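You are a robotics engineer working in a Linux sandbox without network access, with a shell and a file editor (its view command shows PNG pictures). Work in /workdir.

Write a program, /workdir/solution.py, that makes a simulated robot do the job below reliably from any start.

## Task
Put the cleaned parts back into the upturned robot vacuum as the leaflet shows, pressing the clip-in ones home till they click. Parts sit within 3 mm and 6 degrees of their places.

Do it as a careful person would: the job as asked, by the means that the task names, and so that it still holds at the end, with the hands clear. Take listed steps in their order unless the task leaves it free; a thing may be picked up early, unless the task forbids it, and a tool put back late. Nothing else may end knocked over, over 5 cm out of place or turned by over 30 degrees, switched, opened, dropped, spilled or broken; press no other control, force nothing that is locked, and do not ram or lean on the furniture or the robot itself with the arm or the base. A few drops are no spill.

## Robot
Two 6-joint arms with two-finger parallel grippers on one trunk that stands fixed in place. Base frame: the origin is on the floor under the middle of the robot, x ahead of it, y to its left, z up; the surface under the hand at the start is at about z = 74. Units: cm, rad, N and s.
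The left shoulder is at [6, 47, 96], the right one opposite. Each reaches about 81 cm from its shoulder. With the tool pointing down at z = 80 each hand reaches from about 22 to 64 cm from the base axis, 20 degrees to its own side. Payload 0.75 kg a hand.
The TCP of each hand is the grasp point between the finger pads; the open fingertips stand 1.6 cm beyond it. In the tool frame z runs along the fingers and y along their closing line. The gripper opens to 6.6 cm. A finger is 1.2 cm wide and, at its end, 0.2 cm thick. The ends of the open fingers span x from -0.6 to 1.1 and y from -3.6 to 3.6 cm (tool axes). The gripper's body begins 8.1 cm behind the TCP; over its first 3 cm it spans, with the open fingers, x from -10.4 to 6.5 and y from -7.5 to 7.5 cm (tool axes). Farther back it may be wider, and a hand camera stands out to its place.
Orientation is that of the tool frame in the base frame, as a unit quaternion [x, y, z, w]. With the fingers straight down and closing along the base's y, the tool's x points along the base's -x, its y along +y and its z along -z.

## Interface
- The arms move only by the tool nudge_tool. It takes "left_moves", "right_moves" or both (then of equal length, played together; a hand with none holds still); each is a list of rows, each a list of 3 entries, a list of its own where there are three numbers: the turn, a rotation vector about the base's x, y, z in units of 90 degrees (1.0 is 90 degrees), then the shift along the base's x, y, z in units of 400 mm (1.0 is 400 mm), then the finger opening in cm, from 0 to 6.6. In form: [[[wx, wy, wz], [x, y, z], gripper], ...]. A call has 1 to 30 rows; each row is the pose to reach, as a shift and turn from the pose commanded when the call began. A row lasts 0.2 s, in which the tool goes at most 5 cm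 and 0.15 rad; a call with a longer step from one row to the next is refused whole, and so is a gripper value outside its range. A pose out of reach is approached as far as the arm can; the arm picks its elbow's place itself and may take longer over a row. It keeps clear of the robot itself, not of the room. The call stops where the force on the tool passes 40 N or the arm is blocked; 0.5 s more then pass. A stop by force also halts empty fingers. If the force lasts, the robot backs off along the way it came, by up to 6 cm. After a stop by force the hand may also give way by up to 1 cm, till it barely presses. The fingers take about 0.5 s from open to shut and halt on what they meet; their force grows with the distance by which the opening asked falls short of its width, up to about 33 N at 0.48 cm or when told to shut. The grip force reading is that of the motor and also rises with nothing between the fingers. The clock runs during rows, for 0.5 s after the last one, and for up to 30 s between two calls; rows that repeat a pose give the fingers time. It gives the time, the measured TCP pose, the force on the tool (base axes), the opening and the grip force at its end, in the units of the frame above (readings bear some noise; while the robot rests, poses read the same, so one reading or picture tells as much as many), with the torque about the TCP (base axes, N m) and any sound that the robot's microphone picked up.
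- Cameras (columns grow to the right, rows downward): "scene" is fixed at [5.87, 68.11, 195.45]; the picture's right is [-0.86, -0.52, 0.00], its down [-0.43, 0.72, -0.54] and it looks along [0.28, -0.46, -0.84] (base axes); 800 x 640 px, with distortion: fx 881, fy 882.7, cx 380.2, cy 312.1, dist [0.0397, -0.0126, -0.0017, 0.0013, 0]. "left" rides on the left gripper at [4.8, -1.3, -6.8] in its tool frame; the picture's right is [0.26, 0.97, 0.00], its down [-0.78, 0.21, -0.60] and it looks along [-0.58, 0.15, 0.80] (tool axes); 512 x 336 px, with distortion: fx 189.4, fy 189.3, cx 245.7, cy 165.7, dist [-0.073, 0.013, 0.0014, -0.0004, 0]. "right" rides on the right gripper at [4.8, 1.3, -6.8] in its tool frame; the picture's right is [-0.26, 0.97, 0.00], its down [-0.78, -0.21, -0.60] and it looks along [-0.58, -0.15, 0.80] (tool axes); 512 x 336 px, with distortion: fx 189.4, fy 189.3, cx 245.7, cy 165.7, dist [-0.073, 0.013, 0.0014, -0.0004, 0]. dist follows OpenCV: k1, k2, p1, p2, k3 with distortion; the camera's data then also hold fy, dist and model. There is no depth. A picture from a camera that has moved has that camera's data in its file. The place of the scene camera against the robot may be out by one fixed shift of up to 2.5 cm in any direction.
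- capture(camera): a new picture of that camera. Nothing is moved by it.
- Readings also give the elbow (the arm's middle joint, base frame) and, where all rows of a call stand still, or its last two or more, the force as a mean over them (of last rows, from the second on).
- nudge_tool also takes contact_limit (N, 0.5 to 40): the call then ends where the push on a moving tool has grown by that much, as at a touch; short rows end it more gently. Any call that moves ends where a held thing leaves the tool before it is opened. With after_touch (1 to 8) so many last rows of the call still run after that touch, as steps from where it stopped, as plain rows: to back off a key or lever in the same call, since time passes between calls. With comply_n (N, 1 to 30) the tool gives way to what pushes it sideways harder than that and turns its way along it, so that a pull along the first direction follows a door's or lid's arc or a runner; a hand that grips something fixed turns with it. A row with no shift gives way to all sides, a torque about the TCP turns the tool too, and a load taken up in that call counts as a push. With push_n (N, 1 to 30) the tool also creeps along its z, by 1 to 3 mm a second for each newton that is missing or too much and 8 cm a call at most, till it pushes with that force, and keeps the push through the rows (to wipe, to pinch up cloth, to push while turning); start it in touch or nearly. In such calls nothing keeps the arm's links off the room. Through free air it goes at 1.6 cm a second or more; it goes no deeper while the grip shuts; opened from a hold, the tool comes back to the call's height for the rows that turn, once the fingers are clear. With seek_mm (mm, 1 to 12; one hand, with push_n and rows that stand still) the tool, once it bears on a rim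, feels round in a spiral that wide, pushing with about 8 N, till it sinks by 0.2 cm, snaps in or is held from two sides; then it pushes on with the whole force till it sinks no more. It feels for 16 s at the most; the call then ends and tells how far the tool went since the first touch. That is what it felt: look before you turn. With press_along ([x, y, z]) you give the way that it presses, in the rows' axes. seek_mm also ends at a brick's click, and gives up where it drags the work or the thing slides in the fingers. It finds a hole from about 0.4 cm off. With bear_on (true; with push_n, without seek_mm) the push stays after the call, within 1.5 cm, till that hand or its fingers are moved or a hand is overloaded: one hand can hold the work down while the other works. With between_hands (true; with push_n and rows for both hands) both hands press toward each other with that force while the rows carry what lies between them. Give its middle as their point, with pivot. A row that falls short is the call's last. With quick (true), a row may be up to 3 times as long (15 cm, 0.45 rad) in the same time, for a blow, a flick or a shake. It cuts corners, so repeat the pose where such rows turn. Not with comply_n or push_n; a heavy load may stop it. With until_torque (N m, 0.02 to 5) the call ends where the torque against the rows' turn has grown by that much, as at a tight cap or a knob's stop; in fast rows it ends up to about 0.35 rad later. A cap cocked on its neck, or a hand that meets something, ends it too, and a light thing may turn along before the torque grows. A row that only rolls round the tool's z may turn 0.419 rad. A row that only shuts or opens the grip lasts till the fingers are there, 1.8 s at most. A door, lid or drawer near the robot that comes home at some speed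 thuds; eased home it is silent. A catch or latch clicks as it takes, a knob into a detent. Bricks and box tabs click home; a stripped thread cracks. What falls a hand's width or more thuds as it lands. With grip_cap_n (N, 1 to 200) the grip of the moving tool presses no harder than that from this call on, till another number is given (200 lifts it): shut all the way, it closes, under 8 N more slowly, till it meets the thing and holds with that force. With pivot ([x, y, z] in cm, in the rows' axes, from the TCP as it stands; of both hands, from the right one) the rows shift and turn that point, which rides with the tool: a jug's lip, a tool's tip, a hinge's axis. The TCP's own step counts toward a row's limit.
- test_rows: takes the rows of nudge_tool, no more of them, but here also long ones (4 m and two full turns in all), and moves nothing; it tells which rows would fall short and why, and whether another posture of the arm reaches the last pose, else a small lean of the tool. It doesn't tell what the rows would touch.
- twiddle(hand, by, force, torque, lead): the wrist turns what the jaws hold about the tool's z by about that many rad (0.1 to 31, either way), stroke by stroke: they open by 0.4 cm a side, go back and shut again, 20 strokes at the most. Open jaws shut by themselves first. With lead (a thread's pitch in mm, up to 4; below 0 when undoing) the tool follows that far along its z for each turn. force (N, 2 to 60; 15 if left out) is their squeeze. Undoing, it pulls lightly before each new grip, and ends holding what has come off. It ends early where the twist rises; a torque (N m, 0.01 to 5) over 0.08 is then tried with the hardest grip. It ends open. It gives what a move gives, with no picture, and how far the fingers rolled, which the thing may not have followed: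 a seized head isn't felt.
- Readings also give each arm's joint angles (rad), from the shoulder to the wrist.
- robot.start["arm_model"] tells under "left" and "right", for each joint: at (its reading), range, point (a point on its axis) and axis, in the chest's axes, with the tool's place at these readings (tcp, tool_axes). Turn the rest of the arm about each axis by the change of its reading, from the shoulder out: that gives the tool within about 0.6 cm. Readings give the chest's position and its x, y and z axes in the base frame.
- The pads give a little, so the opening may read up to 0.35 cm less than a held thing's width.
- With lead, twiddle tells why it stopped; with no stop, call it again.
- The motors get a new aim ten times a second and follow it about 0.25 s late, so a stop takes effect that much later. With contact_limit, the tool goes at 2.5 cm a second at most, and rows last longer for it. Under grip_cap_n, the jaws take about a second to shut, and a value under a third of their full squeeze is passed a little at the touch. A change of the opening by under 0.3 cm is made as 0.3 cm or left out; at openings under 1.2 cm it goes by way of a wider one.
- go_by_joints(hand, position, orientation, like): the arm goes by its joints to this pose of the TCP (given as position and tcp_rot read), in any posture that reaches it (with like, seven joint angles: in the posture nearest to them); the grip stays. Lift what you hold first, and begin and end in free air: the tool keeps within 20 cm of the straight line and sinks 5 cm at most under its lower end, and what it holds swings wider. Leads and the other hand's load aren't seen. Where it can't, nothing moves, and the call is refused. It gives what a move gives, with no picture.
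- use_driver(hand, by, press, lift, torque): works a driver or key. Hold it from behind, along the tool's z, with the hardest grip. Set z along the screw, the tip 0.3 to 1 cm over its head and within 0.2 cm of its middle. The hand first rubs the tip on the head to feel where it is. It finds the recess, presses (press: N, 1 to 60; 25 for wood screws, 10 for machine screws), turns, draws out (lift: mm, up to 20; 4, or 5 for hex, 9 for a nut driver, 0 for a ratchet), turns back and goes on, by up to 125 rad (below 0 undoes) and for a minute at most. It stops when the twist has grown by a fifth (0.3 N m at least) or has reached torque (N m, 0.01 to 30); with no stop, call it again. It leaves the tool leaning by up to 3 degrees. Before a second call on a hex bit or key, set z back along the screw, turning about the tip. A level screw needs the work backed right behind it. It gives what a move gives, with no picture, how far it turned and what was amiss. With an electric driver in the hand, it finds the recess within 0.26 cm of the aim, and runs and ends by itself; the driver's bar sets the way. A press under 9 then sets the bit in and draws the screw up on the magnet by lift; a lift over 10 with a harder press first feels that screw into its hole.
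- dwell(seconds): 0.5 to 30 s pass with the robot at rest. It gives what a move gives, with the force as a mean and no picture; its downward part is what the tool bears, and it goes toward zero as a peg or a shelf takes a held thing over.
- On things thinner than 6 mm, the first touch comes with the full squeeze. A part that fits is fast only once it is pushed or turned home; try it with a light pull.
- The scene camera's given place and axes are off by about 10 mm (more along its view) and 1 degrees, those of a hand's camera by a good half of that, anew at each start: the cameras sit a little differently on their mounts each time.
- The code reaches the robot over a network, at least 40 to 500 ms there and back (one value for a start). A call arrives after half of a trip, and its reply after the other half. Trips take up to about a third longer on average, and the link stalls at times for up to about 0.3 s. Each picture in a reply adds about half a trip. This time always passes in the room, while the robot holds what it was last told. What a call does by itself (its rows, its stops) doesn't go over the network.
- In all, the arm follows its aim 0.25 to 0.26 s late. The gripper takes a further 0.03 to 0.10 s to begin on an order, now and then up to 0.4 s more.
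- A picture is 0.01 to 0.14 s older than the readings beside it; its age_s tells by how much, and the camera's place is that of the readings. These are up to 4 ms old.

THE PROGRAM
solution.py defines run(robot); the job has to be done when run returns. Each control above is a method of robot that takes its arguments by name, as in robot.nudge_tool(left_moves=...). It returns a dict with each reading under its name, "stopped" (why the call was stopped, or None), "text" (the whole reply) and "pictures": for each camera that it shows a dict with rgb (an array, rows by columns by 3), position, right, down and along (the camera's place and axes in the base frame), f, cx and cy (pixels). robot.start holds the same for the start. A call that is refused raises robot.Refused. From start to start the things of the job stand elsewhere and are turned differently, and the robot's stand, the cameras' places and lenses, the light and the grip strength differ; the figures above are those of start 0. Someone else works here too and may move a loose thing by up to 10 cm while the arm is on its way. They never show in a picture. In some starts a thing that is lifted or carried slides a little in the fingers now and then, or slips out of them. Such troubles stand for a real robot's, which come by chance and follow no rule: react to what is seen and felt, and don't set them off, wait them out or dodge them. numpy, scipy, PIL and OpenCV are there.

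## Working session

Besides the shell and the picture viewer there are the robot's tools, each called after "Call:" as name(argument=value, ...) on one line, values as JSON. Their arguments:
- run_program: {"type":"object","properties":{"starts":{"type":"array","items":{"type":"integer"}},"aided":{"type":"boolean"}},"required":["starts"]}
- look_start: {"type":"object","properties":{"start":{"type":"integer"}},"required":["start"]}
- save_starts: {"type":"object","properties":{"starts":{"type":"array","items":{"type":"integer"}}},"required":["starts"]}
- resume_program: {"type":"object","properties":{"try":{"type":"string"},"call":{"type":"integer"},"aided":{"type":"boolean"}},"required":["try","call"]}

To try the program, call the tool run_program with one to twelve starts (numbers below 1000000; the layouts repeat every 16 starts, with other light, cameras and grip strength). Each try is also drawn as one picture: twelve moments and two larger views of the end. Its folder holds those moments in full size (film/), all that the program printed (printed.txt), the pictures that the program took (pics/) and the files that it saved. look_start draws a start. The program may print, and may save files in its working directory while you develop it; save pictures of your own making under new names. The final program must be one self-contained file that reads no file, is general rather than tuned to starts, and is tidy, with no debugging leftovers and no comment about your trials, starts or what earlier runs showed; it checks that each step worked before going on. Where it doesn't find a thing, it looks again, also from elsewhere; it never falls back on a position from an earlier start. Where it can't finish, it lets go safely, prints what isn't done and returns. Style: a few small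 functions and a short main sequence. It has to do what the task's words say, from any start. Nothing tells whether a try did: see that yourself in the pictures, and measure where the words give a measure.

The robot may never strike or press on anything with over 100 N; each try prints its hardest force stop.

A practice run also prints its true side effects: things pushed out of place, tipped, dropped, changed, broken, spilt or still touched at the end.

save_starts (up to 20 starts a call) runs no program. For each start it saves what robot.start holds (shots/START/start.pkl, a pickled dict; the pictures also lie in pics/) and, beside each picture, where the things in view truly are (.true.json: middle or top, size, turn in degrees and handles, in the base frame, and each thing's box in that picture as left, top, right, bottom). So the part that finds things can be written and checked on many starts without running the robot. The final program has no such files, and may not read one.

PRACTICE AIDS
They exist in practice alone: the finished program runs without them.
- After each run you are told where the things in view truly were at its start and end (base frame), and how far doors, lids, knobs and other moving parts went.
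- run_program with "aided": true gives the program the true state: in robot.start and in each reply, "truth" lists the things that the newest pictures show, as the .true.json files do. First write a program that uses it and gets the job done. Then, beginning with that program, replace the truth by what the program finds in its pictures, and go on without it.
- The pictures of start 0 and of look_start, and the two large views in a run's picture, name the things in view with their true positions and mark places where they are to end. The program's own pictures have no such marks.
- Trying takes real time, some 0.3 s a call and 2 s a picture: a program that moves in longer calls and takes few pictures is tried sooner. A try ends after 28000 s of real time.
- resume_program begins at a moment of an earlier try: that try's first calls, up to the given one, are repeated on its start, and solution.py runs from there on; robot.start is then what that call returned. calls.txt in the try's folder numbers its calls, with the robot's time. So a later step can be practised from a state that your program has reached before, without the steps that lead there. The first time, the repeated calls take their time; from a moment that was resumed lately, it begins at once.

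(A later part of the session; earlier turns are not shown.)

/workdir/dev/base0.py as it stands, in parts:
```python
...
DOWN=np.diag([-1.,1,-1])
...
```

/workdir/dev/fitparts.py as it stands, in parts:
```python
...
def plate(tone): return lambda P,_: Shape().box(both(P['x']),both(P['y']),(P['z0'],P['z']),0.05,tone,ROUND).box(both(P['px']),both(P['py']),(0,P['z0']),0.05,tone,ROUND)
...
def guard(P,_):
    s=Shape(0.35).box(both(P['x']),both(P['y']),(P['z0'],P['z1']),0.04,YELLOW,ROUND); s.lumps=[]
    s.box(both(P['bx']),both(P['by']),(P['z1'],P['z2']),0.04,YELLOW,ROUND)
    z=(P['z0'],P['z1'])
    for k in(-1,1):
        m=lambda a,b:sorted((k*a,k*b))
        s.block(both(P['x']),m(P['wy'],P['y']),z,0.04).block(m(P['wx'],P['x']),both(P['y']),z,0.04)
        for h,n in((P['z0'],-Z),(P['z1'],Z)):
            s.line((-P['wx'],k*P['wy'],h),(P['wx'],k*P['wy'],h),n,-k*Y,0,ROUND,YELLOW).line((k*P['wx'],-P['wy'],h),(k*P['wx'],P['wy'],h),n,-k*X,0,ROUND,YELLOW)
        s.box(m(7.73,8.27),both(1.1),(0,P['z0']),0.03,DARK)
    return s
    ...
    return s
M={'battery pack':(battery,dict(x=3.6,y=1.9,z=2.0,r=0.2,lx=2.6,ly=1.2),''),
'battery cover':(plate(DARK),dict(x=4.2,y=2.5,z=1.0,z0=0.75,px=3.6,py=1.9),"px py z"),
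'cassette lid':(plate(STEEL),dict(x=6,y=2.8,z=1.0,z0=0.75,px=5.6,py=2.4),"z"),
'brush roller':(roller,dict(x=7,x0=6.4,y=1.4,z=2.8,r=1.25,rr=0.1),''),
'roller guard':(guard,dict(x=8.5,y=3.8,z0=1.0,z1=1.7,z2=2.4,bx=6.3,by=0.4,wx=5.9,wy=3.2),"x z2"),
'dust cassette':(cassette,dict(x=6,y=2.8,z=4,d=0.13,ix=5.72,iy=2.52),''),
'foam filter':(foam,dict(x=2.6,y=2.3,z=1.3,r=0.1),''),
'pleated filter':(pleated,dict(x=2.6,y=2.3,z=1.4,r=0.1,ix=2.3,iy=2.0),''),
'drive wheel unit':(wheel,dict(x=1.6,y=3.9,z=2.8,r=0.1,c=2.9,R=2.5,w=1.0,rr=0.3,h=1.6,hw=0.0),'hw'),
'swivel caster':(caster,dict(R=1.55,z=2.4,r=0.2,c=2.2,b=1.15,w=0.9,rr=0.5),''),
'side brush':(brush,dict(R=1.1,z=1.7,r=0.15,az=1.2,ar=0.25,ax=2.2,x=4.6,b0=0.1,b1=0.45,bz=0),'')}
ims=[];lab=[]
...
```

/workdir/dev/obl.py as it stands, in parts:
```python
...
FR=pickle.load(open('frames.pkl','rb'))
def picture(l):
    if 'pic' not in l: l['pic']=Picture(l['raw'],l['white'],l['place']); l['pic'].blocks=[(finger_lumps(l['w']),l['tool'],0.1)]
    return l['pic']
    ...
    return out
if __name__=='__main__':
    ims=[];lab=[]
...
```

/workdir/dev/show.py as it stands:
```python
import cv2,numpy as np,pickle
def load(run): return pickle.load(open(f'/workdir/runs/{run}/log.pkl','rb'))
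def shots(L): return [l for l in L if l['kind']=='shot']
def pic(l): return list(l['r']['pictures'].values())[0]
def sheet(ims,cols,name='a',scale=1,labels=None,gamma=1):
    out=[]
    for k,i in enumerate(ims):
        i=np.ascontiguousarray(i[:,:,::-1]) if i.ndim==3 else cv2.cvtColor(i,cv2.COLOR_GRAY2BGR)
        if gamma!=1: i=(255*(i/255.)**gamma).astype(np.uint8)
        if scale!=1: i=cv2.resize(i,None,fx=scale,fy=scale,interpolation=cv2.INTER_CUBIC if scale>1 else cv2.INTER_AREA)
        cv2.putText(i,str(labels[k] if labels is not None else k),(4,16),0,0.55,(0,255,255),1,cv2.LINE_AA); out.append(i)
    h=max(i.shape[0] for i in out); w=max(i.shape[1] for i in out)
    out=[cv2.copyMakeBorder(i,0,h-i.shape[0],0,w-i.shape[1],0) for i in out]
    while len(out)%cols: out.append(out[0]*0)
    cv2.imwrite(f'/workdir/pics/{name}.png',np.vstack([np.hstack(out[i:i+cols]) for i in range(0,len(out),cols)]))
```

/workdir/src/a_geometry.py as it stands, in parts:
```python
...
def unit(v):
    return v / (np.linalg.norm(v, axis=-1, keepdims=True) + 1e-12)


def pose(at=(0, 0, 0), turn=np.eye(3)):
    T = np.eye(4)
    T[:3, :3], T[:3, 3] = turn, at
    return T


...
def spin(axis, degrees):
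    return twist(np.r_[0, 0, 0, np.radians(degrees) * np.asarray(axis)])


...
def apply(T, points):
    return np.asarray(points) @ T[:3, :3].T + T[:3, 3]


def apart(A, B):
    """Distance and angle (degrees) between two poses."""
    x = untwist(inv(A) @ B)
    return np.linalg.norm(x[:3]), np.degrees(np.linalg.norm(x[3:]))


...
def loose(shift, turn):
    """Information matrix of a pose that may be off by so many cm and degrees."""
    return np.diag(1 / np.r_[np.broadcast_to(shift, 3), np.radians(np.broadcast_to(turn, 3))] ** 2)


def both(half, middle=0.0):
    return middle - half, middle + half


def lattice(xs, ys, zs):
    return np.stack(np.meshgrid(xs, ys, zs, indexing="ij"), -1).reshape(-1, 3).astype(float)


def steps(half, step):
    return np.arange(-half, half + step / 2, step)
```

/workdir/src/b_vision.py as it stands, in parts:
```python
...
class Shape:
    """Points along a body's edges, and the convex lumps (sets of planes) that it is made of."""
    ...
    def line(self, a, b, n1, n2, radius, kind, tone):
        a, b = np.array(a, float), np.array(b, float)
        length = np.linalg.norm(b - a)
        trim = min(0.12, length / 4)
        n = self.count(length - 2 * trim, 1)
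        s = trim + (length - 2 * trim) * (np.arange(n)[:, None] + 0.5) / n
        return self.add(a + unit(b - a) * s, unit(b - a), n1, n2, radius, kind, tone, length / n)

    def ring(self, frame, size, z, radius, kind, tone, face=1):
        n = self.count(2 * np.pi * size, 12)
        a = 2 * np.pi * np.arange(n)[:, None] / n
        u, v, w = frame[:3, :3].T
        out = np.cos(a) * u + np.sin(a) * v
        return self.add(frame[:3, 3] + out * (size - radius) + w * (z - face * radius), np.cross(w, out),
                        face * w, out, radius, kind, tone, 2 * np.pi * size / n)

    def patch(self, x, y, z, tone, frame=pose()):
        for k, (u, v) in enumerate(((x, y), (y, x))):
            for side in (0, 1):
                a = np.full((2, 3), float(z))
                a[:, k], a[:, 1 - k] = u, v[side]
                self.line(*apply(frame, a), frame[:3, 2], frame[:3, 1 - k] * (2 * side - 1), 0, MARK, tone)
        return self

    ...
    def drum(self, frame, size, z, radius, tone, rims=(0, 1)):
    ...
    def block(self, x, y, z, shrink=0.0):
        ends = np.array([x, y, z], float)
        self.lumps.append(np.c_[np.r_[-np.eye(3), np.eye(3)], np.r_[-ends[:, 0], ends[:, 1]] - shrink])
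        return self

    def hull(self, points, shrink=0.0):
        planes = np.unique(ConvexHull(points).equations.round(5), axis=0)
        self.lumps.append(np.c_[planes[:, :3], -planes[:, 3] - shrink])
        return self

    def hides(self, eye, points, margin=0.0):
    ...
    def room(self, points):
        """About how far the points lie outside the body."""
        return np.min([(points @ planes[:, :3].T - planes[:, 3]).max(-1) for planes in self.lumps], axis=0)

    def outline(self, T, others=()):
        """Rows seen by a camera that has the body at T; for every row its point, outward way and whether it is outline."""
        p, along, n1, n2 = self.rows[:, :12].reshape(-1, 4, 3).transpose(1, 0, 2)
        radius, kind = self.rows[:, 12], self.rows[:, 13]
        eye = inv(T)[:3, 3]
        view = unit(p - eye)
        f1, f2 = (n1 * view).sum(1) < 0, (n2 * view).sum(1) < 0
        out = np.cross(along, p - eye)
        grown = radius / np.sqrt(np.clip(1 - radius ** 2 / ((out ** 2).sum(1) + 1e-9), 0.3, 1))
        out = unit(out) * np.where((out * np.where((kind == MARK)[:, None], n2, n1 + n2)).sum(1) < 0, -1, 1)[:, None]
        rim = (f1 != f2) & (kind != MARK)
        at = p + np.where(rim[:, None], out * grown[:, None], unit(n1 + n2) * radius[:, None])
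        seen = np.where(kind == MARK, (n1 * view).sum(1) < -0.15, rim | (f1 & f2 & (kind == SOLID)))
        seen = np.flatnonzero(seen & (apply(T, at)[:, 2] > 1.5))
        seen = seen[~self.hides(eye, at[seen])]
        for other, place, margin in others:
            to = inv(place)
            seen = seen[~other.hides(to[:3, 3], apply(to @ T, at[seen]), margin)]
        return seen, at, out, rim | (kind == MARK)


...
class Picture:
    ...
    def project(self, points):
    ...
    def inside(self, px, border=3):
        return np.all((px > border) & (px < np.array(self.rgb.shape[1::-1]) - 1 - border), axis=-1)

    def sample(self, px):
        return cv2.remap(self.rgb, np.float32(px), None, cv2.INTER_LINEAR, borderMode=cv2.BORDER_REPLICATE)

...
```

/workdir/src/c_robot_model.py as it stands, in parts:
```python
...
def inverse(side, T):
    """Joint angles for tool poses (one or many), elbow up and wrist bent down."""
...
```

View /workdir/pics/a.png

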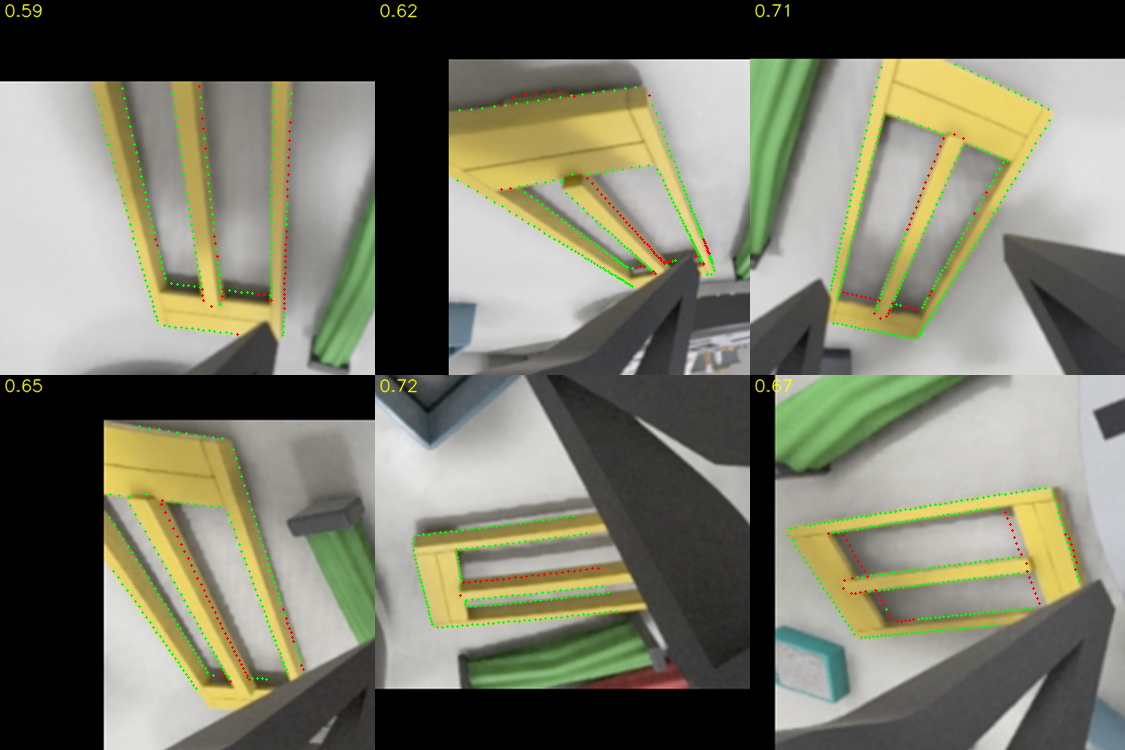

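```bash
cd /workdir/dev; python3 - <<'E'
s=open('fitparts.py').read()
s=s.replace("both(P['by']),(P['z1'],P['z2'])","both(P['by']),(P['bz'],P['z2'])").replace("z0=1.0,z1=1.7,z2=2.4,bx=6.3,by=0.4,wx=5.9,wy=3.2","z0=0.8,z1=1.8,z2=2.4,bx=6.2,by=0.4,wx=6.0,wy=3.2,bz=1.3,wz=1.2")
s=s.replace(".block(m(P['wx'],P['x']),both(P['y']),z,0.04)",".block(m(P['wx'],P['x']),both(P['y']),(P['wz'],P['z1']),0.04).block(m(7.3,P['x']),both(P['y']),z,0.04)")
s=s.replace(".line((k*P['wx'],-P['wy'],h),(k*P['wx'],P['wy'],h)",".line((k*P['wx'],-P['wy'],P['wz'] if n[2]<0 else h),(k*P['wx'],P['wy'],P['wz'] if n[2]<0 else h)")
open('fitparts.py','w').write(s)
E
python3 fitparts.py  "roller guard"
```

```text
roller guard: views 31 of 31 q 0.70 y=3.79(0.00) z0=0.72(0.01) z1=1.78(0.01) bx=6.21(0.01) by=0.37(0.00) wx=6.04(0.01) wy=3.25(0.00) bz=1.43(0.01) wz=1.64(0.01)
```

```bash
cd /workdir/dev; cat > depth.py <<'E'
from obl import *
B={'cass':(0,9.28,6.11,2.91),'roll':(0,-1.15,7.11,1.49),'wheel':(11.3,0.48,1.71,4.01),'wheel2':(-11.3,0.48,1.71,4.01),'batt':(0,-7.01,3.71,2.01),'caster':(0,-12.4,1.66,0),'slot':(8,0.48,.37,1.21)}
ds=np.arange(0.5,6,0.05); S={k:np.zeros(len(ds)) for k in B}; N={k:np.zeros(len(ds))+1e-6 for k in B}
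for l in FR:
    if l['tag']!='vac': continue
    p=picture(l); f=p.fit(DECK,l['deck'],loose(0.3,1),(),(4,3,2)); eye=apply(inv(f.place),p.place[:3,3]); g=p.rgb.mean(2)
    for k,(x,y,a,b) in B.items():
        sh=Shape(0.2).patch(both(a,x),both(b,y),0,ANY) if b else Shape(0.2).ring(pose((x,y,0)),a,0,0,MARK,ANY)
        for i,d in enumerate(ds):
            P=sh.rows[:,:3]-[0,0,d]; top=P+(eye-P)*d/(eye[2]+d)
            ok=(np.abs(top[:,0]-x)<a-0.25)&(np.abs(top[:,1]-y)<b-0.25) if b else np.hypot(top[:,0]-x,top[:,1]-y)<a-0.25
            W=apply(f.place,P); to=inv(l['tool']); ok&=~p.blocks[0][0].hides(apply(to,p.place[:3,3]),apply(to,W),0.2)
            u=p.project(apply(inv(p.place),W+[0,0,0.06])); v=p.project(apply(inv(p.place),W-[0,0,0.06])); ok&=p.inside(u)
            if ok.sum()<3: continue
            n=unit(u-v)[ok]; c=((u+v)/2)[ok]; e=np.abs(p.sample((c+n)[None]).mean(2)-p.sample((c-n)[None]).mean(2))
            S[k][i]+=e.sum(); N[k][i]+=ok.sum()
for k in B:
    s=S[k]/(N[k]+30); i=[j for j in range(1,len(ds)-1) if s[j]>=s[j-1] and s[j]>s[j+1]]; i.sort(key=lambda j:-s[j]); print(k,[(round(ds[j],2),round(s[j],3)) for j in i[:3]])
E
python3 depth.py | sed 's/np.float64//g'
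```

```text
cass [((3.55), (0.083)), ((4.15), (0.023)), ((2.65), (0.02))]
roll [((2.15), (0.074)), ((3.3), (0.027)), ((5.35), (0.016))]
wheel [((2.9), (0.056)), ((1.7), (0.019)), ((5.35), (0.019))]
wheel2 [((3.0), (0.076)), ((2.6), (0.035)), ((1.7), (0.028))]
batt [((2.85), (0.062)), ((3.7), (0.039)), ((3.85), (0.039))]
caster [((1.5), (0.11)), ((4.75), (0.011)), ((4.85), (0.011))]
slot [((1.05), (0.054)), ((1.25), (0.048)), ((0.55), (0.048))]
```

```bash
cd /workdir/src && cat > d_deck.py <<'E'


# ---------------------------------------------------------------- the vacuum and its parts

TABLE, DECK_HEIGHT = 74.0, 7.0
ON_SIDE = pose((-2.7, 0, 1.6)) @ spin(Y, 90)


def deck_shape():
    """The upturned vacuum. Its frame lies on the deck, with y toward the dust cassette's bay."""
    s = Shape(0.4)
    for half, y in ((6.11, both(2.91, 9.28)), (7.11, both(1.49, -1.15)), (7.11, both(1.49, 2.11)), (3.71, both(2.01, -7.01))):
        s.patch(both(half), y, 0, HOLLOW)
    s.ring(pose((0, -12.4, 0)), 1.66, 0, 0, MARK, HOLLOW).ring(pose(), 15.15, 0, 0, MARK, PALE)
    s.patch((7.2, 10.05), (6.2, 10.03), 0, WHITE)
    for k in (-1, 1):
        s.patch(both(1.71, 11.3 * k), both(4.01, 0.48), 0, HOLLOW).patch(both(0.37, 8 * k), both(1.21, 0.48), 0, HOLLOW)
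        s.patch(both(0.79, 12.39 * k), both(0.49, -5.9), 0.05, HOLLOW).patch(both(0.685, 3.6 * k), both(0.99, -12.2), 0.05, ANY)
        s.drum(pose((9.02 * k, -9.69, 0)), 0.27, (0, 0.88), 0.1, ANY, rims=(1,))
    return s


def slab(x, y, z, radius, tone, kind=SOLID):
    return Shape().box(both(x), both(y), (0, z), radius, tone, kind)


def plate_on_plug(plate, plug, tone):
    return slab(*plug, 0.8, 0.05, tone, ROUND).box(both(plate[0]), both(plate[1]), (0.8, 1), 0.05, tone, ROUND)


def window(shape, x, y, z, kind, tone, face=Z):
    """The four edges round an opening."""
    for (a, b), normal in zip([((x[0], y[0]), (x[1], y[0])), ((x[0], y[1]), (x[1], y[1])),
                               ((x[0], y[0]), (x[0], y[1])), ((x[1], y[0]), (x[1], y[1]))], (Y, -Y, X, -X)):
        shape.line((*a, z), (*b, z), face, normal, 0, kind, tone)
    return shape


def roller_shape(tone):
    s = Shape().drum(pose((0, 0, 1.4)) @ spin(Y, 90), 1.31, both(6.23), 0, tone, rims=())
    return s.box((-7, -6.23), both(1.39), (0, 2.8), 0.2, DARK).box((6.23, 7), both(1.39), (0, 2.8), 0.2, DARK)


def guard_shape():
    s = Shape(0.35).box(both(8.5), both(3.8), (0.78, 1.8), 0.04, YELLOW, ROUND)
    s.lumps.clear()
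    window(s, both(6.03), both(3.23), 1.8, ROUND, YELLOW).box(both(6.2), both(0.39), (1.4, 2.4), 0.04, YELLOW, ROUND)
    for k in (-1, 1):
        s.line((-7.3, 3.23 * k, 0.78), (7.3, 3.23 * k, 0.78), -Z, -k * Y, 0, ROUND, YELLOW)
        s.block(both(8.5), both(0.28, 3.52 * k), (0.78, 1.8), 0.04).block(both(0.6, 7.9 * k), both(3.8), (0.78, 1.8), 0.04)
        s.block(both(1.2, 7.23 * k), both(3.8), (1.55, 1.8), 0.04).box(both(0.27, 8 * k), both(1.1), (0, 0.78), 0.03, DARK, ROUND)
    return s


def cassette_shape():
    s = slab(6, 2.8, 4, 0.04, STEEL)
    s.lumps.clear()
    for k in (-1, 1):
        window(s, both(2.82, 2.93 * k), both(2.53), 4, SOLID, STEEL)
        s.block(both(6), both(0.135, 2.665 * k), (0, 4), 0.04).block(both(0.125, 5.875 * k), both(2.8), (0, 4), 0.04)
    return s.block(both(0.11), both(2.8), (0, 4), 0.04).block(both(6), both(2.8), (0, 0.25), 0.04)


def wheel_shape():
    axle = pose((0, 0, 2.8)) @ spin(Y, 90)
    s = slab(1.62, 3.91, 3, 0.22, DARK).drum(axle, 2.6, both(0.95), 0.4, DARK)
    return s.ring(axle, 1.71, 0.95, 0, MARK, WHITE).ring(axle, 1.71, -0.95, 0, MARK, WHITE, -1)


def caster_shape():
    return Shape(0.15).drum(pose(), 1.52, (0, 2.35), 0.15, PALE).drum(pose((0, 0, 2.28)) @ spin(Y, 90), 1.11, both(0.92), 0.7, DARK)


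def brush_shape():
    s = Shape(0.15).drum(pose(), 1.09, (0, 1.65), 0.08, ORANGE)
    for k in (-1, 1):
        s.drum(pose((0, 0, 1)) @ spin(Y, 90 * k), 0.24, (1, 2.2), 0.05, ORANGE, rims=(1,))
        a, b, c, d = [(k * x, y, 1.12) for x, y in ((2.2, -0.08), (4.6, -0.45), (4.6, 0.45), (2.2, 0.08))]
        s.line(a, b, Z, -Y, 0, MARK, DARK).line(b, c, Z, k * X, 0, MARK, DARK).line(c, d, Z, Y, 0, MARK, DARK)
        s.block(both(1.2, 3.4 * k), both(0.3), (1, 1.1), 0.03)
    return s


class Grasp:
    """The tool's pose in a part's frame, the part's width there, and how much worse than the best grasp it is."""

    def __init__(self, tool, width, cost):
        self.tool, self.width, self.cost = tool, width, cost
        self.opening, self.release = min(WIDE, width + 1.8), min(WIDE, width + 0.8)


def pinches(turns, points, width, cost=0.0, pitches=steps(55, 5), past=None):
    """Grasps that close along y, turned by turns. The fingertips end at the point's height, or so far past the point."""
    grasps = []
    for turn, point, pitch in [(t + flip, p, a) for t in turns for flip in (0, 180) for p in points for a in pitches]:
        raised = 0.49 * abs(np.sin(np.radians(pitch))) if past is None else 0
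        tool = pose(np.add(point, raised * Z)) @ spin(Z, turn) @ spin(Y, pitch) @ DOWN @ pose((-0.33, 0, (past or 0) - TIP))
        grasps.append(Grasp(tool, width, cost + 0.3 * np.hypot(*point[:2])))
    return grasps


class Kind:
    """A kind of part. Its frame lies in the middle of its underside, as it is to sit in the vacuum."""

    def __init__(self, name, shape, size, tone, grasps, turns=(0, 180), rests=(pose(),)):
        self.name, self.shape, self.size, self.tone = name, shape, np.array(size), tone
        self.grasps, self.turns, self.rests = grasps, turns, rests


def along(offsets, height):
    return [(x, 0, height) for x in offsets]


def filter_grasps():
    return pinches([0], [(0, 0, 0.55)], 4.6) + pinches([90], [(0, 0, 0.55)], 5.2, 0.3)


DECK = deck_shape()
BATTERY = Kind("battery pack", slab(3.6, 1.9, 2.03, 0.3, BLUE).patch(both(2.53), both(1.22), 2.05, WHITE), (7.2, 3.8, 2), BLUE,
               pinches([0], along((0, -1.5, 1.5), 0.95), 3.8))
COVER = Kind("battery cover", plate_on_plug((4.2, 2.5), (3.6, 1.9), DARK), (8.4, 5, 1), DARK, pinches([0], along((0, -2, 2), 0.4), 5))
GREEN_ROLLER, RED_ROLLER = (Kind(name + " roller", roller_shape(tone), (14, 2.8, 2.8), tone, pinches([0], along((0, -2, 2), 0.9), 2.6))
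                            for name, tone in (("green", GREEN), ("red", RED)))
GUARD = Kind("roller guard", guard_shape(), (17, 7.6, 2.4), YELLOW, pinches([0], along((0, -2, 2), 1.5), 0.8))
CASSETTE = Kind("dust cassette", cassette_shape(), (12, 5.6, 4), STEEL,
                pinches([0], along((0, -2, 2, -4, 4), 2.4), 5.6) + pinches([90], [(0, 0, 2.7)], 0.25, 0.5, steps(45, 5)), turns=(0,))
FOAM = Kind("foam filter", slab(2.6, 2.3, 1.3, 0.08, DARK), (5.2, 4.6, 1.3), DARK, filter_grasps())
PLEATED = Kind("pleated filter", window(slab(2.6, 2.3, 1.4, 0.05, TEAL), both(2.31), both(2), 1.4, MARK, TEAL), (5.2, 4.6, 1.4), TEAL,
               filter_grasps())
LID = Kind("cassette lid", plate_on_plug((6, 2.8), (5.6, 2.4), STEEL), (12, 5.6, 1), STEEL, pinches([0], along((0, -2, 2, -4, 4), 0.35), 5.6))
BRUSH = Kind("side brush", brush_shape(), (9.2, 2.2, 1.7), ORANGE, pinches([0, -25, 25], [(0, 0, 0.5)], 2.2), turns=range(0, 360, 15))
CASTER = Kind("swivel caster", caster_shape(), (3.1, 3.1, 3.4), DARK, pinches(range(0, 180, 30), [(0, 0, 1.2)], 3.1), turns=range(0, 360, 15))
WHEEL = Kind("wheel unit", wheel_shape(), (3.2, 7.8, 5.4), DARK,
             pinches([90], [(0, 0, 3.4)], 1.9) + pinches([0], [(0, 0, 3.6)], 4.95, 0.5, steps(100, 5), past=0.4),
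             rests=(pose(), ON_SIDE))

# The leaflet's steps: the part, and where on the deck it is to sit.
STEPS = [(BATTERY, (0, -7.01, -2.8)), (COVER, (0, -7.01, -0.8)), (GREEN_ROLLER, (0, 2.11, -2.2)), (RED_ROLLER, (0, -1.15, -2.2)),
         (GUARD, (0, 0.48, -0.8)), (CASSETTE, (0, 9.28, -3.5)), (FOAM, (2.93, 9.28, -3.25)), (PLEATED, (2.93, 9.28, -1.95)),
         (LID, (0, 9.28, -0.3)), (BRUSH, (9.02, -9.69, 0)), (BRUSH, (-9.02, -9.69, 0)), (CASTER, (0, -12.4, -1.5)),
         (WHEEL, (11.3, 0.48, -3)), (WHEEL, (-11.3, 0.48, -3))]
E
cd ../dev && cat > layouts.py <<'E'
from lib import *
import json
def truth(s): return json.load(open(glob.glob(f'/workdir/shots/{s}/pics/*scene*.true.json')[0]))['things']
if __name__=='__main__':
  for s in range(16):
    T=truth(s); v=T[0]; l=[t for t in T if t['name']=='leaflet'][0]
    near=max((t['centre'][0]+max(t['size'][:2])/2*abs(np.cos(np.radians(t['yaw']+(90 if 'wheel' in t['name'] else 0)))) for t in T if t['centre'][1]>v['centre'][1]+5 and t is not l))
    print(s,len(T),v['centre'],v['yaw'],'leaflet',l['centre'][:2],l['yaw'],np.subtract(l['centre'],v['centre'])[:2],'farthest part x %.1f, gap to foot %.1f'%(near,l['centre'][0]-9.65-near))
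E
python3 layouts.py
```

```text
0 16 [42.3, -1.5, 77.9] -87.0 leaflet [74.1, 28.9] -93.0 [31.8 30.4] farthest part x 57.8, gap to foot 6.7
1 16 [46.2, -8.4, 77.9] -89.0 leaflet [74.0, 22.0] -90.0 [27.8 30.4] farthest part x 59.1, gap to foot 5.3Traceback (most recent call last):
  File "/workdir/dev/layouts.py", line 6, in <module>
    T=truth(s); v=T[0]; l=[t for t in T if t['name']=='leaflet'][0]
                          ~~~~~~~~~~~~~~~~~~~~~~~~~~~~~~~~~~~~~~^^^
IndexError: list index out of range
```

```bash
cd /workdir/dev && python3 - <<'E'
s=open('layouts.py').read()
s=s.replace("def truth(s): return json.load(open(glob.glob(f'/workdir/shots/{s}/pics/*scene*.true.json')[0]))['things']","""def truth(s):
    out={}
    for f in sorted(glob.glob(f'/workdir/shots/{s}/pics/*.true.json'))[::-1]:
        for t in json.load(open(f))['things']: out.setdefault((t['name'],*t['centre']),t)
    T=list(out.values())
    if not any(t['name']=='leaflet' for t in T): T.append(dict(name='leaflet',centre=[T[0]['centre'][0]+30,T[0]['centre'][1]+29,87.3],yaw=-999,size=[42,19.3,26.5],tilt=0))
    return T""")
open('layouts.py','w').write(s)
E
python3 layouts.py; python3 -c "
from show import *
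ims=[cv2.imread(f'/workdir/shots/{s}/pics/000_scene.png')[:,:,::-1] for s in (2,4,5,7,9,15)]
sheet(ims,3,scale=0.62)"
```

```text
0 16 [42.3, -1.5, 77.9] -87.0 leaflet [74.1, 28.9] -93.0 [31.8 30.4] farthest part x 57.8, gap to foot 6.7
1 16 [46.2, -8.4, 77.9] -89.0 leaflet [74.0, 22.0] -90.0 [27.8 30.4] farthest part x 59.1, gap to foot 5.3
2 16 [45.1, 3.0, 77.9] -90.0 leaflet [75.1, 32.0] -999 [30. 29.] farthest part x 60.2, gap to foot 5.2
3 16 [40.8, -12.5, 77.9] -90.0 leaflet [69.8, 17.1] -89.0 [29.  29.6] farthest part x 54.2, gap to foot 6.0
4 16 [51.6, -6.6, 77.9] -91.0 leaflet [81.6, 22.4] -999 [30. 29.] farthest part x 66.2, gap to foot 5.7
5 16 [47.3, -1.1, 77.9] -85.0 leaflet [77.3, 27.9] -999 [30. 29.] farthest part x 59.6, gap to foot 8.0
6 16 [39.0, 3.4, 77.9] -84.0 leaflet [69.5, 31.4] -90.0 [30.5 28. ] farthest part x 56.3, gap to foot 3.6
7 16 [45.1, -7.0, 77.9] -90.0 leaflet [73.3, 18.8] -94.0 [28.2 25.8] farthest part x 59.4, gap to foot 4.3
8 16 [37.7, -6.6, 77.9] -88.0 leaflet [68.6, 24.1] -91.0 [30.9 30.7] farthest part x 54.7, gap to foot 4.3
9 16 [50.4, -7.6, 77.9] -90.0 leaflet [80.4, 21.4] -999 [30. 29.] farthest part x 66.2, gap to foot 4.6
10 16 [40.3, -12.0, 77.9] -85.0 leaflet [69.0, 17.0] -90.0 [28.7 29. ] farthest part x 50.9, gap to foot 8.4
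11 16 [39.9, -8.6, 77.9] -91.0 leaflet [69.9, 18.7] -89.0 [30.  27.3] farthest part x 55.1, gap to foot 5.1
12 16 [48.5, -10.4, 77.9] -90.0 leaflet [78.5, 18.6] -999 [30. 29.] farthest part x 67.4, gap to foot 1.4
13 16 [45.5, -10.9, 77.9] -90.0 leaflet [74.0, 17.0] -90.0 [28.5 27.9] farthest part x 60.8, gap to foot 3.6
14 16 [46.5, -3.3, 77.9] -90.0 leaflet [76.5, 25.7] -999 [30. 29.] farthest part x 60.5, gap to foot 6.3
15 16 [49.6, 2.6, 77.9] -91.0 leaflet [79.6, 31.6] -999 [30. 29.] farthest part x 62.9, gap to foot 7.1
```

View /workdir/pics/a.png

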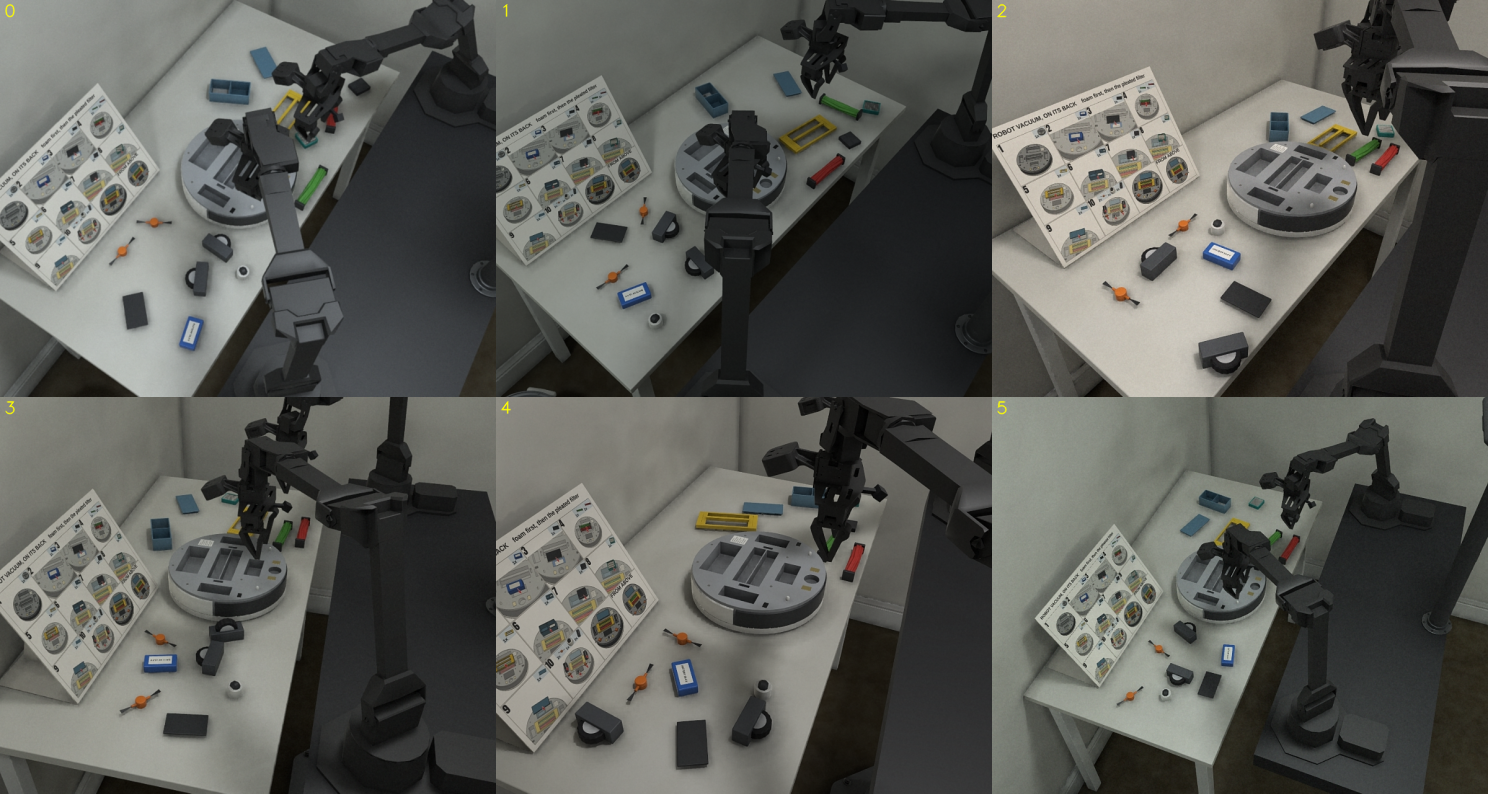

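```bash
cd /workdir/src && cat > g_plan.py <<'E'


# ---------------------------------------------------------------- choosing grasps and routes

LIMITS = np.array([(-2.2, -1.6, 0.55, -1.7, 0.3, -2.9), (2.2, 1.18, 2.8, 1.7, 2.1, 2.9)])
EASY = np.array([(-1.8, -1.0, 1.0, -0.8, 0.7, -2.4), (1.8, 0.85, 2.4, 0.8, 1.8, 2.4)])
STAND = Shape().block((-40, 19), both(70), (60, 85))
HULL = Shape().drum(pose(), 16.2, (-DECK_HEIGHT, 0.05), 0, ANY)
LEAFLET = Shape().hull([(x, y, z) for x in (-21, 21) for y, z in ((-9.7, 0), (9.7, 0), (9.7, 26.5))])
BODY = np.r_[lattice(np.linspace(-4, 4, 3), np.linspace(-7.5, 7.5, 5), (-8.1, -11)),
             lattice((-10.4, -7.5), (-3, 0, 3), (-8.1, -11, -14)), lattice((4.5, 6.5), (-3, 0, 3), (-5.8, -8.1)),
             lattice((-4, 4), (-4, 4), (-15, -20))]


def finger_points(opening):
    cuts = [(TIP, -0.2, 0.85, 0.2), (0.9, -0.45, 1.0, 0.5), (0.1, -0.7, 1.15, 0.85), (-0.9, -1.05, 1.35, 1.3),
            (-2.4, -1.6, 1.8, 2.0), (-4, -2.2, 2.9, 2.3), (-6.5, -2.9, 2.9, 2.3)]
    return np.array([(x, k * (opening / 2 + y), z) for z, x0, x1, thick in cuts for x in (x0, x1) for y in (0, thick) for k in (-1, 1)])


def strain(side, T):
    """How awkward tool poses are for an arm and its camera; infinite where it can't take them."""
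    q = inverse(side, T)
    over = np.maximum((q - EASY[1]) / (LIMITS[1] - EASY[1]), (q - EASY[0]) / (LIMITS[0] - EASY[0])).clip(0)
    tilt = np.degrees(np.arccos(np.clip(-T[..., 2, 2], -1, 1)))
    sight = np.degrees(np.arcsin(np.clip(T[..., 2, :3] @ unit(np.array([4.5, 0, -8.4])), -1, 1)))
    cost = 3 * (over ** 2).sum(-1) + (tilt / 40) ** 2 + (np.maximum(50 - sight, 0) / 30) ** 2
    return np.where((over.max(-1) < 1) & (tilt < 58), cost, np.inf)


def clearance(points, obstacles):
    """The least room between the points and the table, the robot's stand and the obstacles (shape, place)."""
    rooms = [shape.room(apply(inv(place), points)).min() for shape, place in obstacles]
    return min([points[:, 2].min() - TABLE, STAND.room(points).min() - 1.5, *rooms])


def crowding(tool, opening, obstacles):
    """A cost for the hand at this pose and on its way down to it; infinite where it would hit something."""
    fingers, body = (apply(tool, points) for points in (finger_points(opening), BODY))
    near = clearance(np.r_[fingers, fingers + 1.5 * Z, fingers + 3 * Z], obstacles)
    far = clearance(np.r_[body, body + 5 * Z], obstacles)
    return np.inf if near < 0.05 or far < 0.5 else 4 * max(0, 0.3 - near) + 0.5 * max(0, 2 - far)


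def reach_costs(kind, places):
    """For each place of the part (rows), the cost of holding it there with each arm and grasp (columns)."""
    tools = np.array(places)[:, None] @ np.array([grasp.tool for grasp in kind.grasps])
    above = tools + (pose(5 * Z) - pose())
    return np.hstack([strain(side, tools) + np.where(np.isfinite(strain(side, above)), 0, np.inf) for side in SHOULDER])


def plan_route(kind, start, goals, spots, obstacles, shunned=()):
    """The cheapest way to one of the goals, if need be with stops at spots: a list of (side, grasp, place to put it)."""
    holds = [(side, grasp) for side in SHOULDER for grasp in kind.grasps]
    places = [start, *goals, *spots]
    cost = reach_costs(kind, places) + [grasp.cost / 2 for _, grasp in holds]
    cost[0] += [3 * sum(side == s and apart(grasp.tool, g.tool)[1] < 20 for s, g in shunned) for side, grasp in holds]
    checked = set()
    for _ in range(600):
        left, choices = np.r_[np.inf, np.zeros(len(goals)), np.full(len(spots), np.inf)], []
        for _ in range(3 if spots else 1):
            onward = cost + left[:, None]
            total = cost + onward.min(0) + 5
            better = total.min(1) < left
            choices.append((better, total.argmin(1), onward.argmin(0)))
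            left = np.minimum(left, total.min(1))
        if not np.isfinite(left[0]):
            return None
        route, uses, at = [], [], 0
        for better, hold, to in choices[::-1]:
            if better[at]:
                uses += [(at, hold[at]), (to[hold[at]], hold[at])]
                route.append((*holds[hold[at]], places[to[hold[at]]]))
                at = to[hold[at]]
        fresh = [use for use in uses if use not in checked]
        if not fresh:
            return route
        for place, hold in fresh:
            grasp = holds[hold][1]
            cost[place, hold] += crowding(places[place] @ grasp.tool, grasp.release if 0 < place <= len(goals) else grasp.opening, obstacles)
            checked.add((place, hold))
    return None
E
cd ../dev && cat > feas.py <<'E'
from layouts import *
KN={'battery pack':BATTERY,'battery cover':COVER,'roller guard':GUARD,'dust cassette':CASSETTE,'foam filter':FOAM,'pleated filter':PLEATED,'cassette lid':LID,'side brush':BRUSH,'swivel caster':CASTER,'drive wheel unit':WHEEL}
def world(s):
    T=truth(s); v=T[0]; deck=pose(v['centre'][:2]+[81.])@spin(Z,v['yaw']); parts=[]; n=0
    for t in T:
        if t['name']=='leaflet': leaf=pose(t['centre'][:2]+[74.])@spin(Z,-90)
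        elif t['name']!='robot vacuum':
            k=KN.get(t['name'])
            if k is None: k=(GREEN_ROLLER,RED_ROLLER)[n]; n+=1
            parts.append((k,pose(t['centre'][:2]+[74.])@spin(Z,t['yaw'])@(ON_SIDE if t['tilt']>45 else pose())))
    return deck,leaf,parts
def tilt(T): 
    return int(round(np.degrees(np.arccos(-T[2,2]))*(1 if T[2,0]>0 else -1)))
if __name__=='__main__':
  shift=float(sys.argv[1])
  for s in map(int,sys.argv[2:]) if sys.argv[2:] else range(16):
    deck,leaf,parts=world(s); done=[]; out=[]; t0=time.time()
    if shift and deck[0,3]>44: deck=pose(unit(np.array([6-deck[0,3]-9,-47-deck[1,3],0]))*shift)@deck
    cand=lattice(steps(18,4)+deck[0,3],steps(44,4)+deck[1,3],[74])
    for kind,at in STEPS:
        i=[j for j,p in enumerate(parts) if p[0] is kind][0]; _,start=parts.pop(i)
        obs=[(HULL,deck),(LEAFLET,leaf)]+[(k.shape,T) for k,T in parts+done]
        goals=[deck@pose(at)@spin(Z,a) for a in kind.turns]
        lift={BATTERY:1.95,GREEN_ROLLER:1.4,RED_ROLLER:1.4,COVER:0.5,CASSETTE:1.2,FOAM:3.3,PLEATED:2.0,CASTER:0.4}.get(kind,0)
        goals=[pose(lift*Z)@g for g in goals]
        r=plan_route(kind,start,goals,[],obs)
        if r is None:
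            free=[c for c in cand if min(sh.room(apply(inv(T),c[None]+0.5*Z)).min() for sh,T in obs)>max(kind.size)/2+1.5]
            spots=[pose(c)@spin(Z,a)@rest for c in free[::2] for a in range(0,360,30) for rest in kind.rests]
            if kind in(WHEEL,BRUSH): spots+=[deck@pose((k*8.3,-6.4,0))@spin(Z,a) for k in(-1,1) for a in((90,270) if kind is WHEEL else (0,180))]
            r=plan_route(kind,start,goals,spots,obs)
        if r is None: out.append('%s:FAIL(%s)'%(kind.name.split()[0][:4]+kind.name.split()[1][:1],'pick' if not np.isfinite(reach_costs(kind,[start])).any() else 'goal' if not np.isfinite(reach_costs(kind,goals)).any() else '?'))
        else:
            txt=[];cur=start
            for side,g,to in r: txt.append('%s%d/%d'%(side[0].upper(),tilt(cur@g.tool),tilt(to@g.tool))); cur=to
            if len(r)>1 or max(abs(int(x)) for t in txt for x in t[1:].split('/'))>=30: out.append(kind.name.split()[0][:4]+kind.name.split()[1][:1]+':'+'>'.join(txt))
        done.append((kind,deck@pose(at)))
    print(s,deck[:2,3].round(0),' '.join(out),'%.0fs'%(time.time()-t0),flush=True)
E
python3 feas.py 0
```

```text
0 [42. -2.] dustc:R45/45>R30/30 cassl:FAIL(?) swivc:FAIL(?) wheeu:L0/0>R20/20 wheeu:L-40/50>L0/0 12s
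1 [46. -8.] cassl:FAIL(?) sideb:L40/40 wheeu:L-45/45>R-10/-10 wheeu:L35/-55>L15/15 4s
2 [45.  3.] greer:R30/30 redr:FAIL(?) dustc:R-20/-20>R40/40 foamf:R40/40 pleaf:R40/40 cassl:FAIL(?) swivc:FAIL(?) wheeu:L0/0>L-45/45>R0/0 wheeu:L40/-50>L0/0 11s
3 [ 41. -12.] battc:L30/30 greer:FAIL(?) foamf:R30/30 cassl:FAIL(?) sideb:L-45/-45 swivc:L-30/-30 wheeu:L0/0>L40/-50>R0/0 wheeu:FAIL(?) 7s
4 [52. -7.] battp:L30/30 dustc:FAIL(?) foamf:R35/35 pleaf:R35/35 cassl:FAIL(?) sideb:L40/40 wheeu:L-35/55>R25/25 wheeu:L-35/55>L25/25 3s
5 [47. -1.] greer:R30/30 dustc:R40/40 foamf:R35/35 pleaf:R35/35 cassl:FAIL(?) swivc:FAIL(?) wheeu:L0/0>L-45/45>R25/25 wheeu:L10/10>L-45/45>L0/0 13s
6 [39.  3.] battp:FAIL(?) greer:FAIL(?) dustc:R-20/-20>R30/30 foamf:R30/30 pleaf:R35/35 cassl:FAIL(pick) swivc:FAIL(?) wheeu:FAIL(?) 8s
7 [45. -7.] dustc:R-30/-30 cassl:FAIL(?) sideb:L-35/-35 wheeu:L-5/-5>R-10/-10 wheeu:L35/-55>L10/10 4s
8 [38. -7.] redr:FAIL(pick) cassl:FAIL(?) sideb:L30/30 swivc:FAIL(?) wheeu:FAIL(?) wheeu:L0/0>L-45/45>L0/0 13s
9 [50. -8.] battc:L30/30 dustc:R35/35 foamf:R30/30 pleaf:R30/30 cassl:FAIL(?) sideb:L40/40 wheeu:L-35/55>R20/20 wheeu:L5/5>L-40/50>L25/25 3s
10 [ 40. -12.] battp:FAIL(?) greer:FAIL(?) cassl:FAIL(?) sideb:FAIL(?) wheeu:L5/5>L40/-50>R0/0 wheeu:L40/-50>L15/15 10s
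11 [40. -9.] battc:L30/30 greer:FAIL(?) pleaf:R30/30 cassl:FAIL(?) sideb:L-30/-30 wheeu:L40/-50>R0/0 wheeu:L0/0>L-45/45>L-5/-5 8s
12 [ 48. -10.] battp:L-30/-30 battc:L35/35 cassl:FAIL(pick) sideb:L30/30>R5/5 swivc:L30/30 wheeu:L-35/55>R10/10 wheeu:L-10/-10>L-40/50>L30/30 3s
13 [ 46. -11.] battp:L30/30 cassl:FAIL(?) sideb:L-45/-45 swivc:FAIL(?) wheeu:L0/0>L-45/45>R-5/-5 wheeu:L5/5>L-45/45>L25/25 12s
14 [46. -3.] dustc:R30/30>R35/35 foamf:R30/30 pleaf:R30/30 cassl:FAIL(?) sideb:L35/35 swivc:FAIL(?) wheeu:L-35/55>R20/20 wheeu:L40/-50>L5/5 7s
15 [50.  3.] greer:R35/35 rollg:R35/35 dustc:R-20/-20>L-30/-30>L40/40 foamf:FAIL(?) pleaf:FAIL(?) cassl:FAIL(pick) swivc:FAIL(?) wheeu:L0/0>L-35/55>R10/10 wheeu:L-45/45>L0/0 10s
```

```bash
cd /workdir/src && python3 - <<'E'
s=open('g_plan.py').read()
a=s.index('def clearance'); b=s.index('def reach_costs')
s=s[:a]+'''def clearance(points, obstacles):
    """For each set of points, the least room to the table, the robot's stand and the obstacles (shape, place)."""
    room = np.minimum(points[..., 2] - TABLE, STAND.room(points))
    for shape, place in obstacles:
        local = apply(inv(place), points)
        near = np.linalg.norm(local, axis=-1) < shape.extent() + 3
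        room[near] = np.minimum(room[near], shape.room(local[near]))
    return room.min(-1)


def crowding(tools, openings, obstacles):
    """A cost for the hand at these poses and on its way down to them; infinite where it would hit something."""
    fingers, body = ((points @ np.swapaxes(tools[:, :3, :3], 1, 2) + tools[:, None, :3, 3]) for points in (finger_points(openings), BODY))
    near = clearance(np.concatenate([fingers, fingers + 1.5 * Z, fingers + 3 * Z], 1), obstacles)
    far = clearance(body, obstacles)
    return np.where((near < 0.03) | (far < 0.5), np.inf, 4 * (0.3 - near).clip(0) + 0.5 * (2 - far).clip(0))


'''+s[b:]
s=s.replace('''def finger_points(opening):''','''def finger_points(openings):''').replace('''    return np.array([(x, k * (opening / 2 + y), z) for z, x0, x1, thick in cuts for x in (x0, x1) for y in (0, thick) for k in (-1, 1)])''',
'''    shut = np.array([(x, k * (y + 1e-6), z) for z, x0, x1, thick in cuts for x in (x0, x1) for y in (0, thick) for k in (-1, 1)])
    return shut + np.multiply.outer(openings, np.sign(shut) * Y / 2)''')
a=s.index('    checked = set()')
s=s[:a]+'''    checked = set()
    for _ in range(150):
        route = cheapest_route(cost, len(goals), 3 if spots else 1)
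        fresh = {place for leg in route for place in leg[::2]} - checked
        if not fresh:
            return [(*holds[hold], places[to]) for _, hold, to in route]
        for place in fresh:
            usable = np.flatnonzero(np.isfinite(cost[place]))
            grasps = [holds[hold][1] for hold in usable]
            openings = [grasp.release if 0 < place <= len(goals) else grasp.opening for grasp in grasps]
            cost[place, usable] += crowding(places[place] @ np.array([grasp.tool for grasp in grasps]), openings, obstacles)
        checked |= fresh
    return []


def cheapest_route(cost, goals, legs):
    """Legs (from, hold, to) from place 0 to one of the next so many places."""
    left, choices, route, at = np.r_[np.inf, np.zeros(goals), np.full(len(cost) - goals - 1, np.inf)], [], [], 0
    for _ in range(legs):
        onward = cost + left[:, None]
        total = cost + onward.min(0) + 5
        choices.append((total.min(1) < left, total.argmin(1), onward.argmin(0)))
        left = np.minimum(left, total.min(1))
    for better, hold, to in choices[::-1]:
        if better[at]:
            route.append((at, hold[at], to[hold[at]]))
            at = route[-1][2]
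    return route
'''
s=s.replace("STAND = Shape().block((-40, 19), both(70), (60, 85))","STAND = Shape().block((-40, 19), both(70), (60, 84))")
s=s.replace("LEAFLET = Shape().hull(","LEAFLET = Shape().hull(")
open('g_plan.py','w').write(s)
s=open('b_vision.py').read()
s=s.replace('''    def outline(self''','''    def extent(self):
        return np.linalg.norm(self.rows[:, :3], axis=1).max() + 1 if len(self.rows) else np.inf

    def outline(self''')
open('b_vision.py','w').write(s)
s=open('../dev/feas.py').read()
s=s.replace("if r is None","if not r").replace("CASTER:0.4","CASTER:0.45,LID:0.2").replace("""else '?'))""","""else 'hit-'+why(kind,start,goals,obs)))""")
s=s.replace("if __name__","""def why(kind,start,goals,obs):
    o=''
    for nm,pl in(('pick',[start]),('goal',goals)):
        best=(-9,-9)
        for P in pl:
            c=reach_costs(kind,[P])[0]; G=[(kind.grasps*2)[i] for i in np.flatnonzero(np.isfinite(c))]
            if not G: continue
            tools=P@np.array([g.tool for g in G]); fingers, body = ((points @ np.swapaxes(tools[:, :3, :3], 1, 2) + tools[:, None, :3, 3]) for points in (finger_points([g.opening if nm=='pick' else g.release for g in G]), BODY))
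            n,f=clearance(fingers,obs),clearance(body,obs); i=np.minimum(n-0.03,f-0.5).argmax()
            if min(n[i]-0.03,f[i]-0.5)>min(best[0]-0.03,best[1]-0.5): best=(n[i],f[i])
        o+='%s %.1f %.1f '%(nm,*best)
    return o
if __name__""")
open('../dev/feas.py','w').write(s)
E
cd ../dev; python3 feas.py 0 | sed -E 's/ [a-z]+:[LR]-?[0-9]+\/-?[0-9]+( |$)/ /g; s/ [a-z]+:[LR]-?[0-9]+\/-?[0-9]+( |$)/ /g'
```

```text
0 [42. -2.] dustc:R45/45>R30/30 wheeu:L0/0>R20/20 wheeu:FAIL(hit-pick 1.2 2.4 goal 0.4 6.2 ) 7s
1 [46. -8.] wheeu:L-35/55>R-10/-10 wheeu:L35/-55>L15/15 3s
2 [45.  3.] redr:FAIL(hit-pick -0.0 0.6 goal 0.1 7.0 ) dustc:R-20/-20>R40/40 wheeu:L0/0>L-40/50>R0/0 wheeu:L40/-50>L0/0 4s
3 [ 41. -12.] greer:FAIL(hit-pick -0.3 0.6 goal 0.1 7.5 ) wheeu:L0/0>L-45/45>R10/10 wheeu:FAIL(hit-pick 1.1 1.5 goal 0.4 6.2 ) 7s
4 [52. -7.] dustc:FAIL(hit-pick 2.4 0.0 goal 0.4 1.6 ) sideb:L40/40 wheeu:L-35/55>R25/25 wheeu:L-35/55>L25/25 4s
5 [47. -1.] pleaf:R35/35 wheeu:L0/0>L-40/50>R25/25 wheeu:FAIL(hit-pick 1.2 3.9 goal 0.4 6.2 ) 7s
6 [39.  3.] battp:FAIL(hit-pick -0.5 -0.0 goal 0.1 6.8 ) greer:R0/0>R20/20 dustc:R-20/-20>R30/30 cassl:FAIL(pick) wheeu:L-10/-10>L40/-50>R0/0 6s
7 [45. -7.] wheeu:L-5/-5>R-10/-10 wheeu:L35/-55>L10/10 4s
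8 [38. -7.] redr:FAIL(pick) wheeu:L-5/-5>L45/-45>R0/0 wheeu:FAIL(hit-pick 1.2 3.9 goal 0.4 6.2 ) 8s
9 [50. -8.] pleaf:R30/30 cassl:R-10/-10>R35/35 wheeu:L-35/55>R20/20 wheeu:L5/5>L-40/50>L25/25 6s
10 [ 40. -12.] sideb:FAIL(hit-pick -1.0 -0.8 goal 0.5 6.8 ) wheeu:L5/5>L-45/45>R10/10 wheeu:L40/-50>R5/5 5s
11 [40. -9.] wheeu:L40/-50>R0/0 wheeu:FAIL(hit-pick 1.2 2.9 goal 0.4 6.2 ) 6s
12 [ 48. -10.] cassl:FAIL(pick) sideb:L-25/-25>R-10/-10 wheeu:L-35/55>R10/10 wheeu:L-10/-10>L-40/50>L30/30 5s
13 [ 46. -11.] wheeu:L0/0>L-40/50>R-5/-5 wheeu:L0/0>L-40/50>L25/25 5s
14 [46. -3.] dustc:R30/30>R35/35 sideb:L35/35 wheeu:L-35/55>R20/20 wheeu:L40/-50>L5/5 4s
15 [50.  3.] dustc:R-20/-20>L-20/-20>L40/40 foamf:FAIL(hit-pick 0.6 8.0 goal 0.1 0.1 ) pleaf:FAIL(hit-pick 0.6 8.0 goal 0.1 0.1 ) cassl:FAIL(pick) wheeu:L0/0>L-35/55>R10/10 wheeu:L-45/45>L0/0 7s
```

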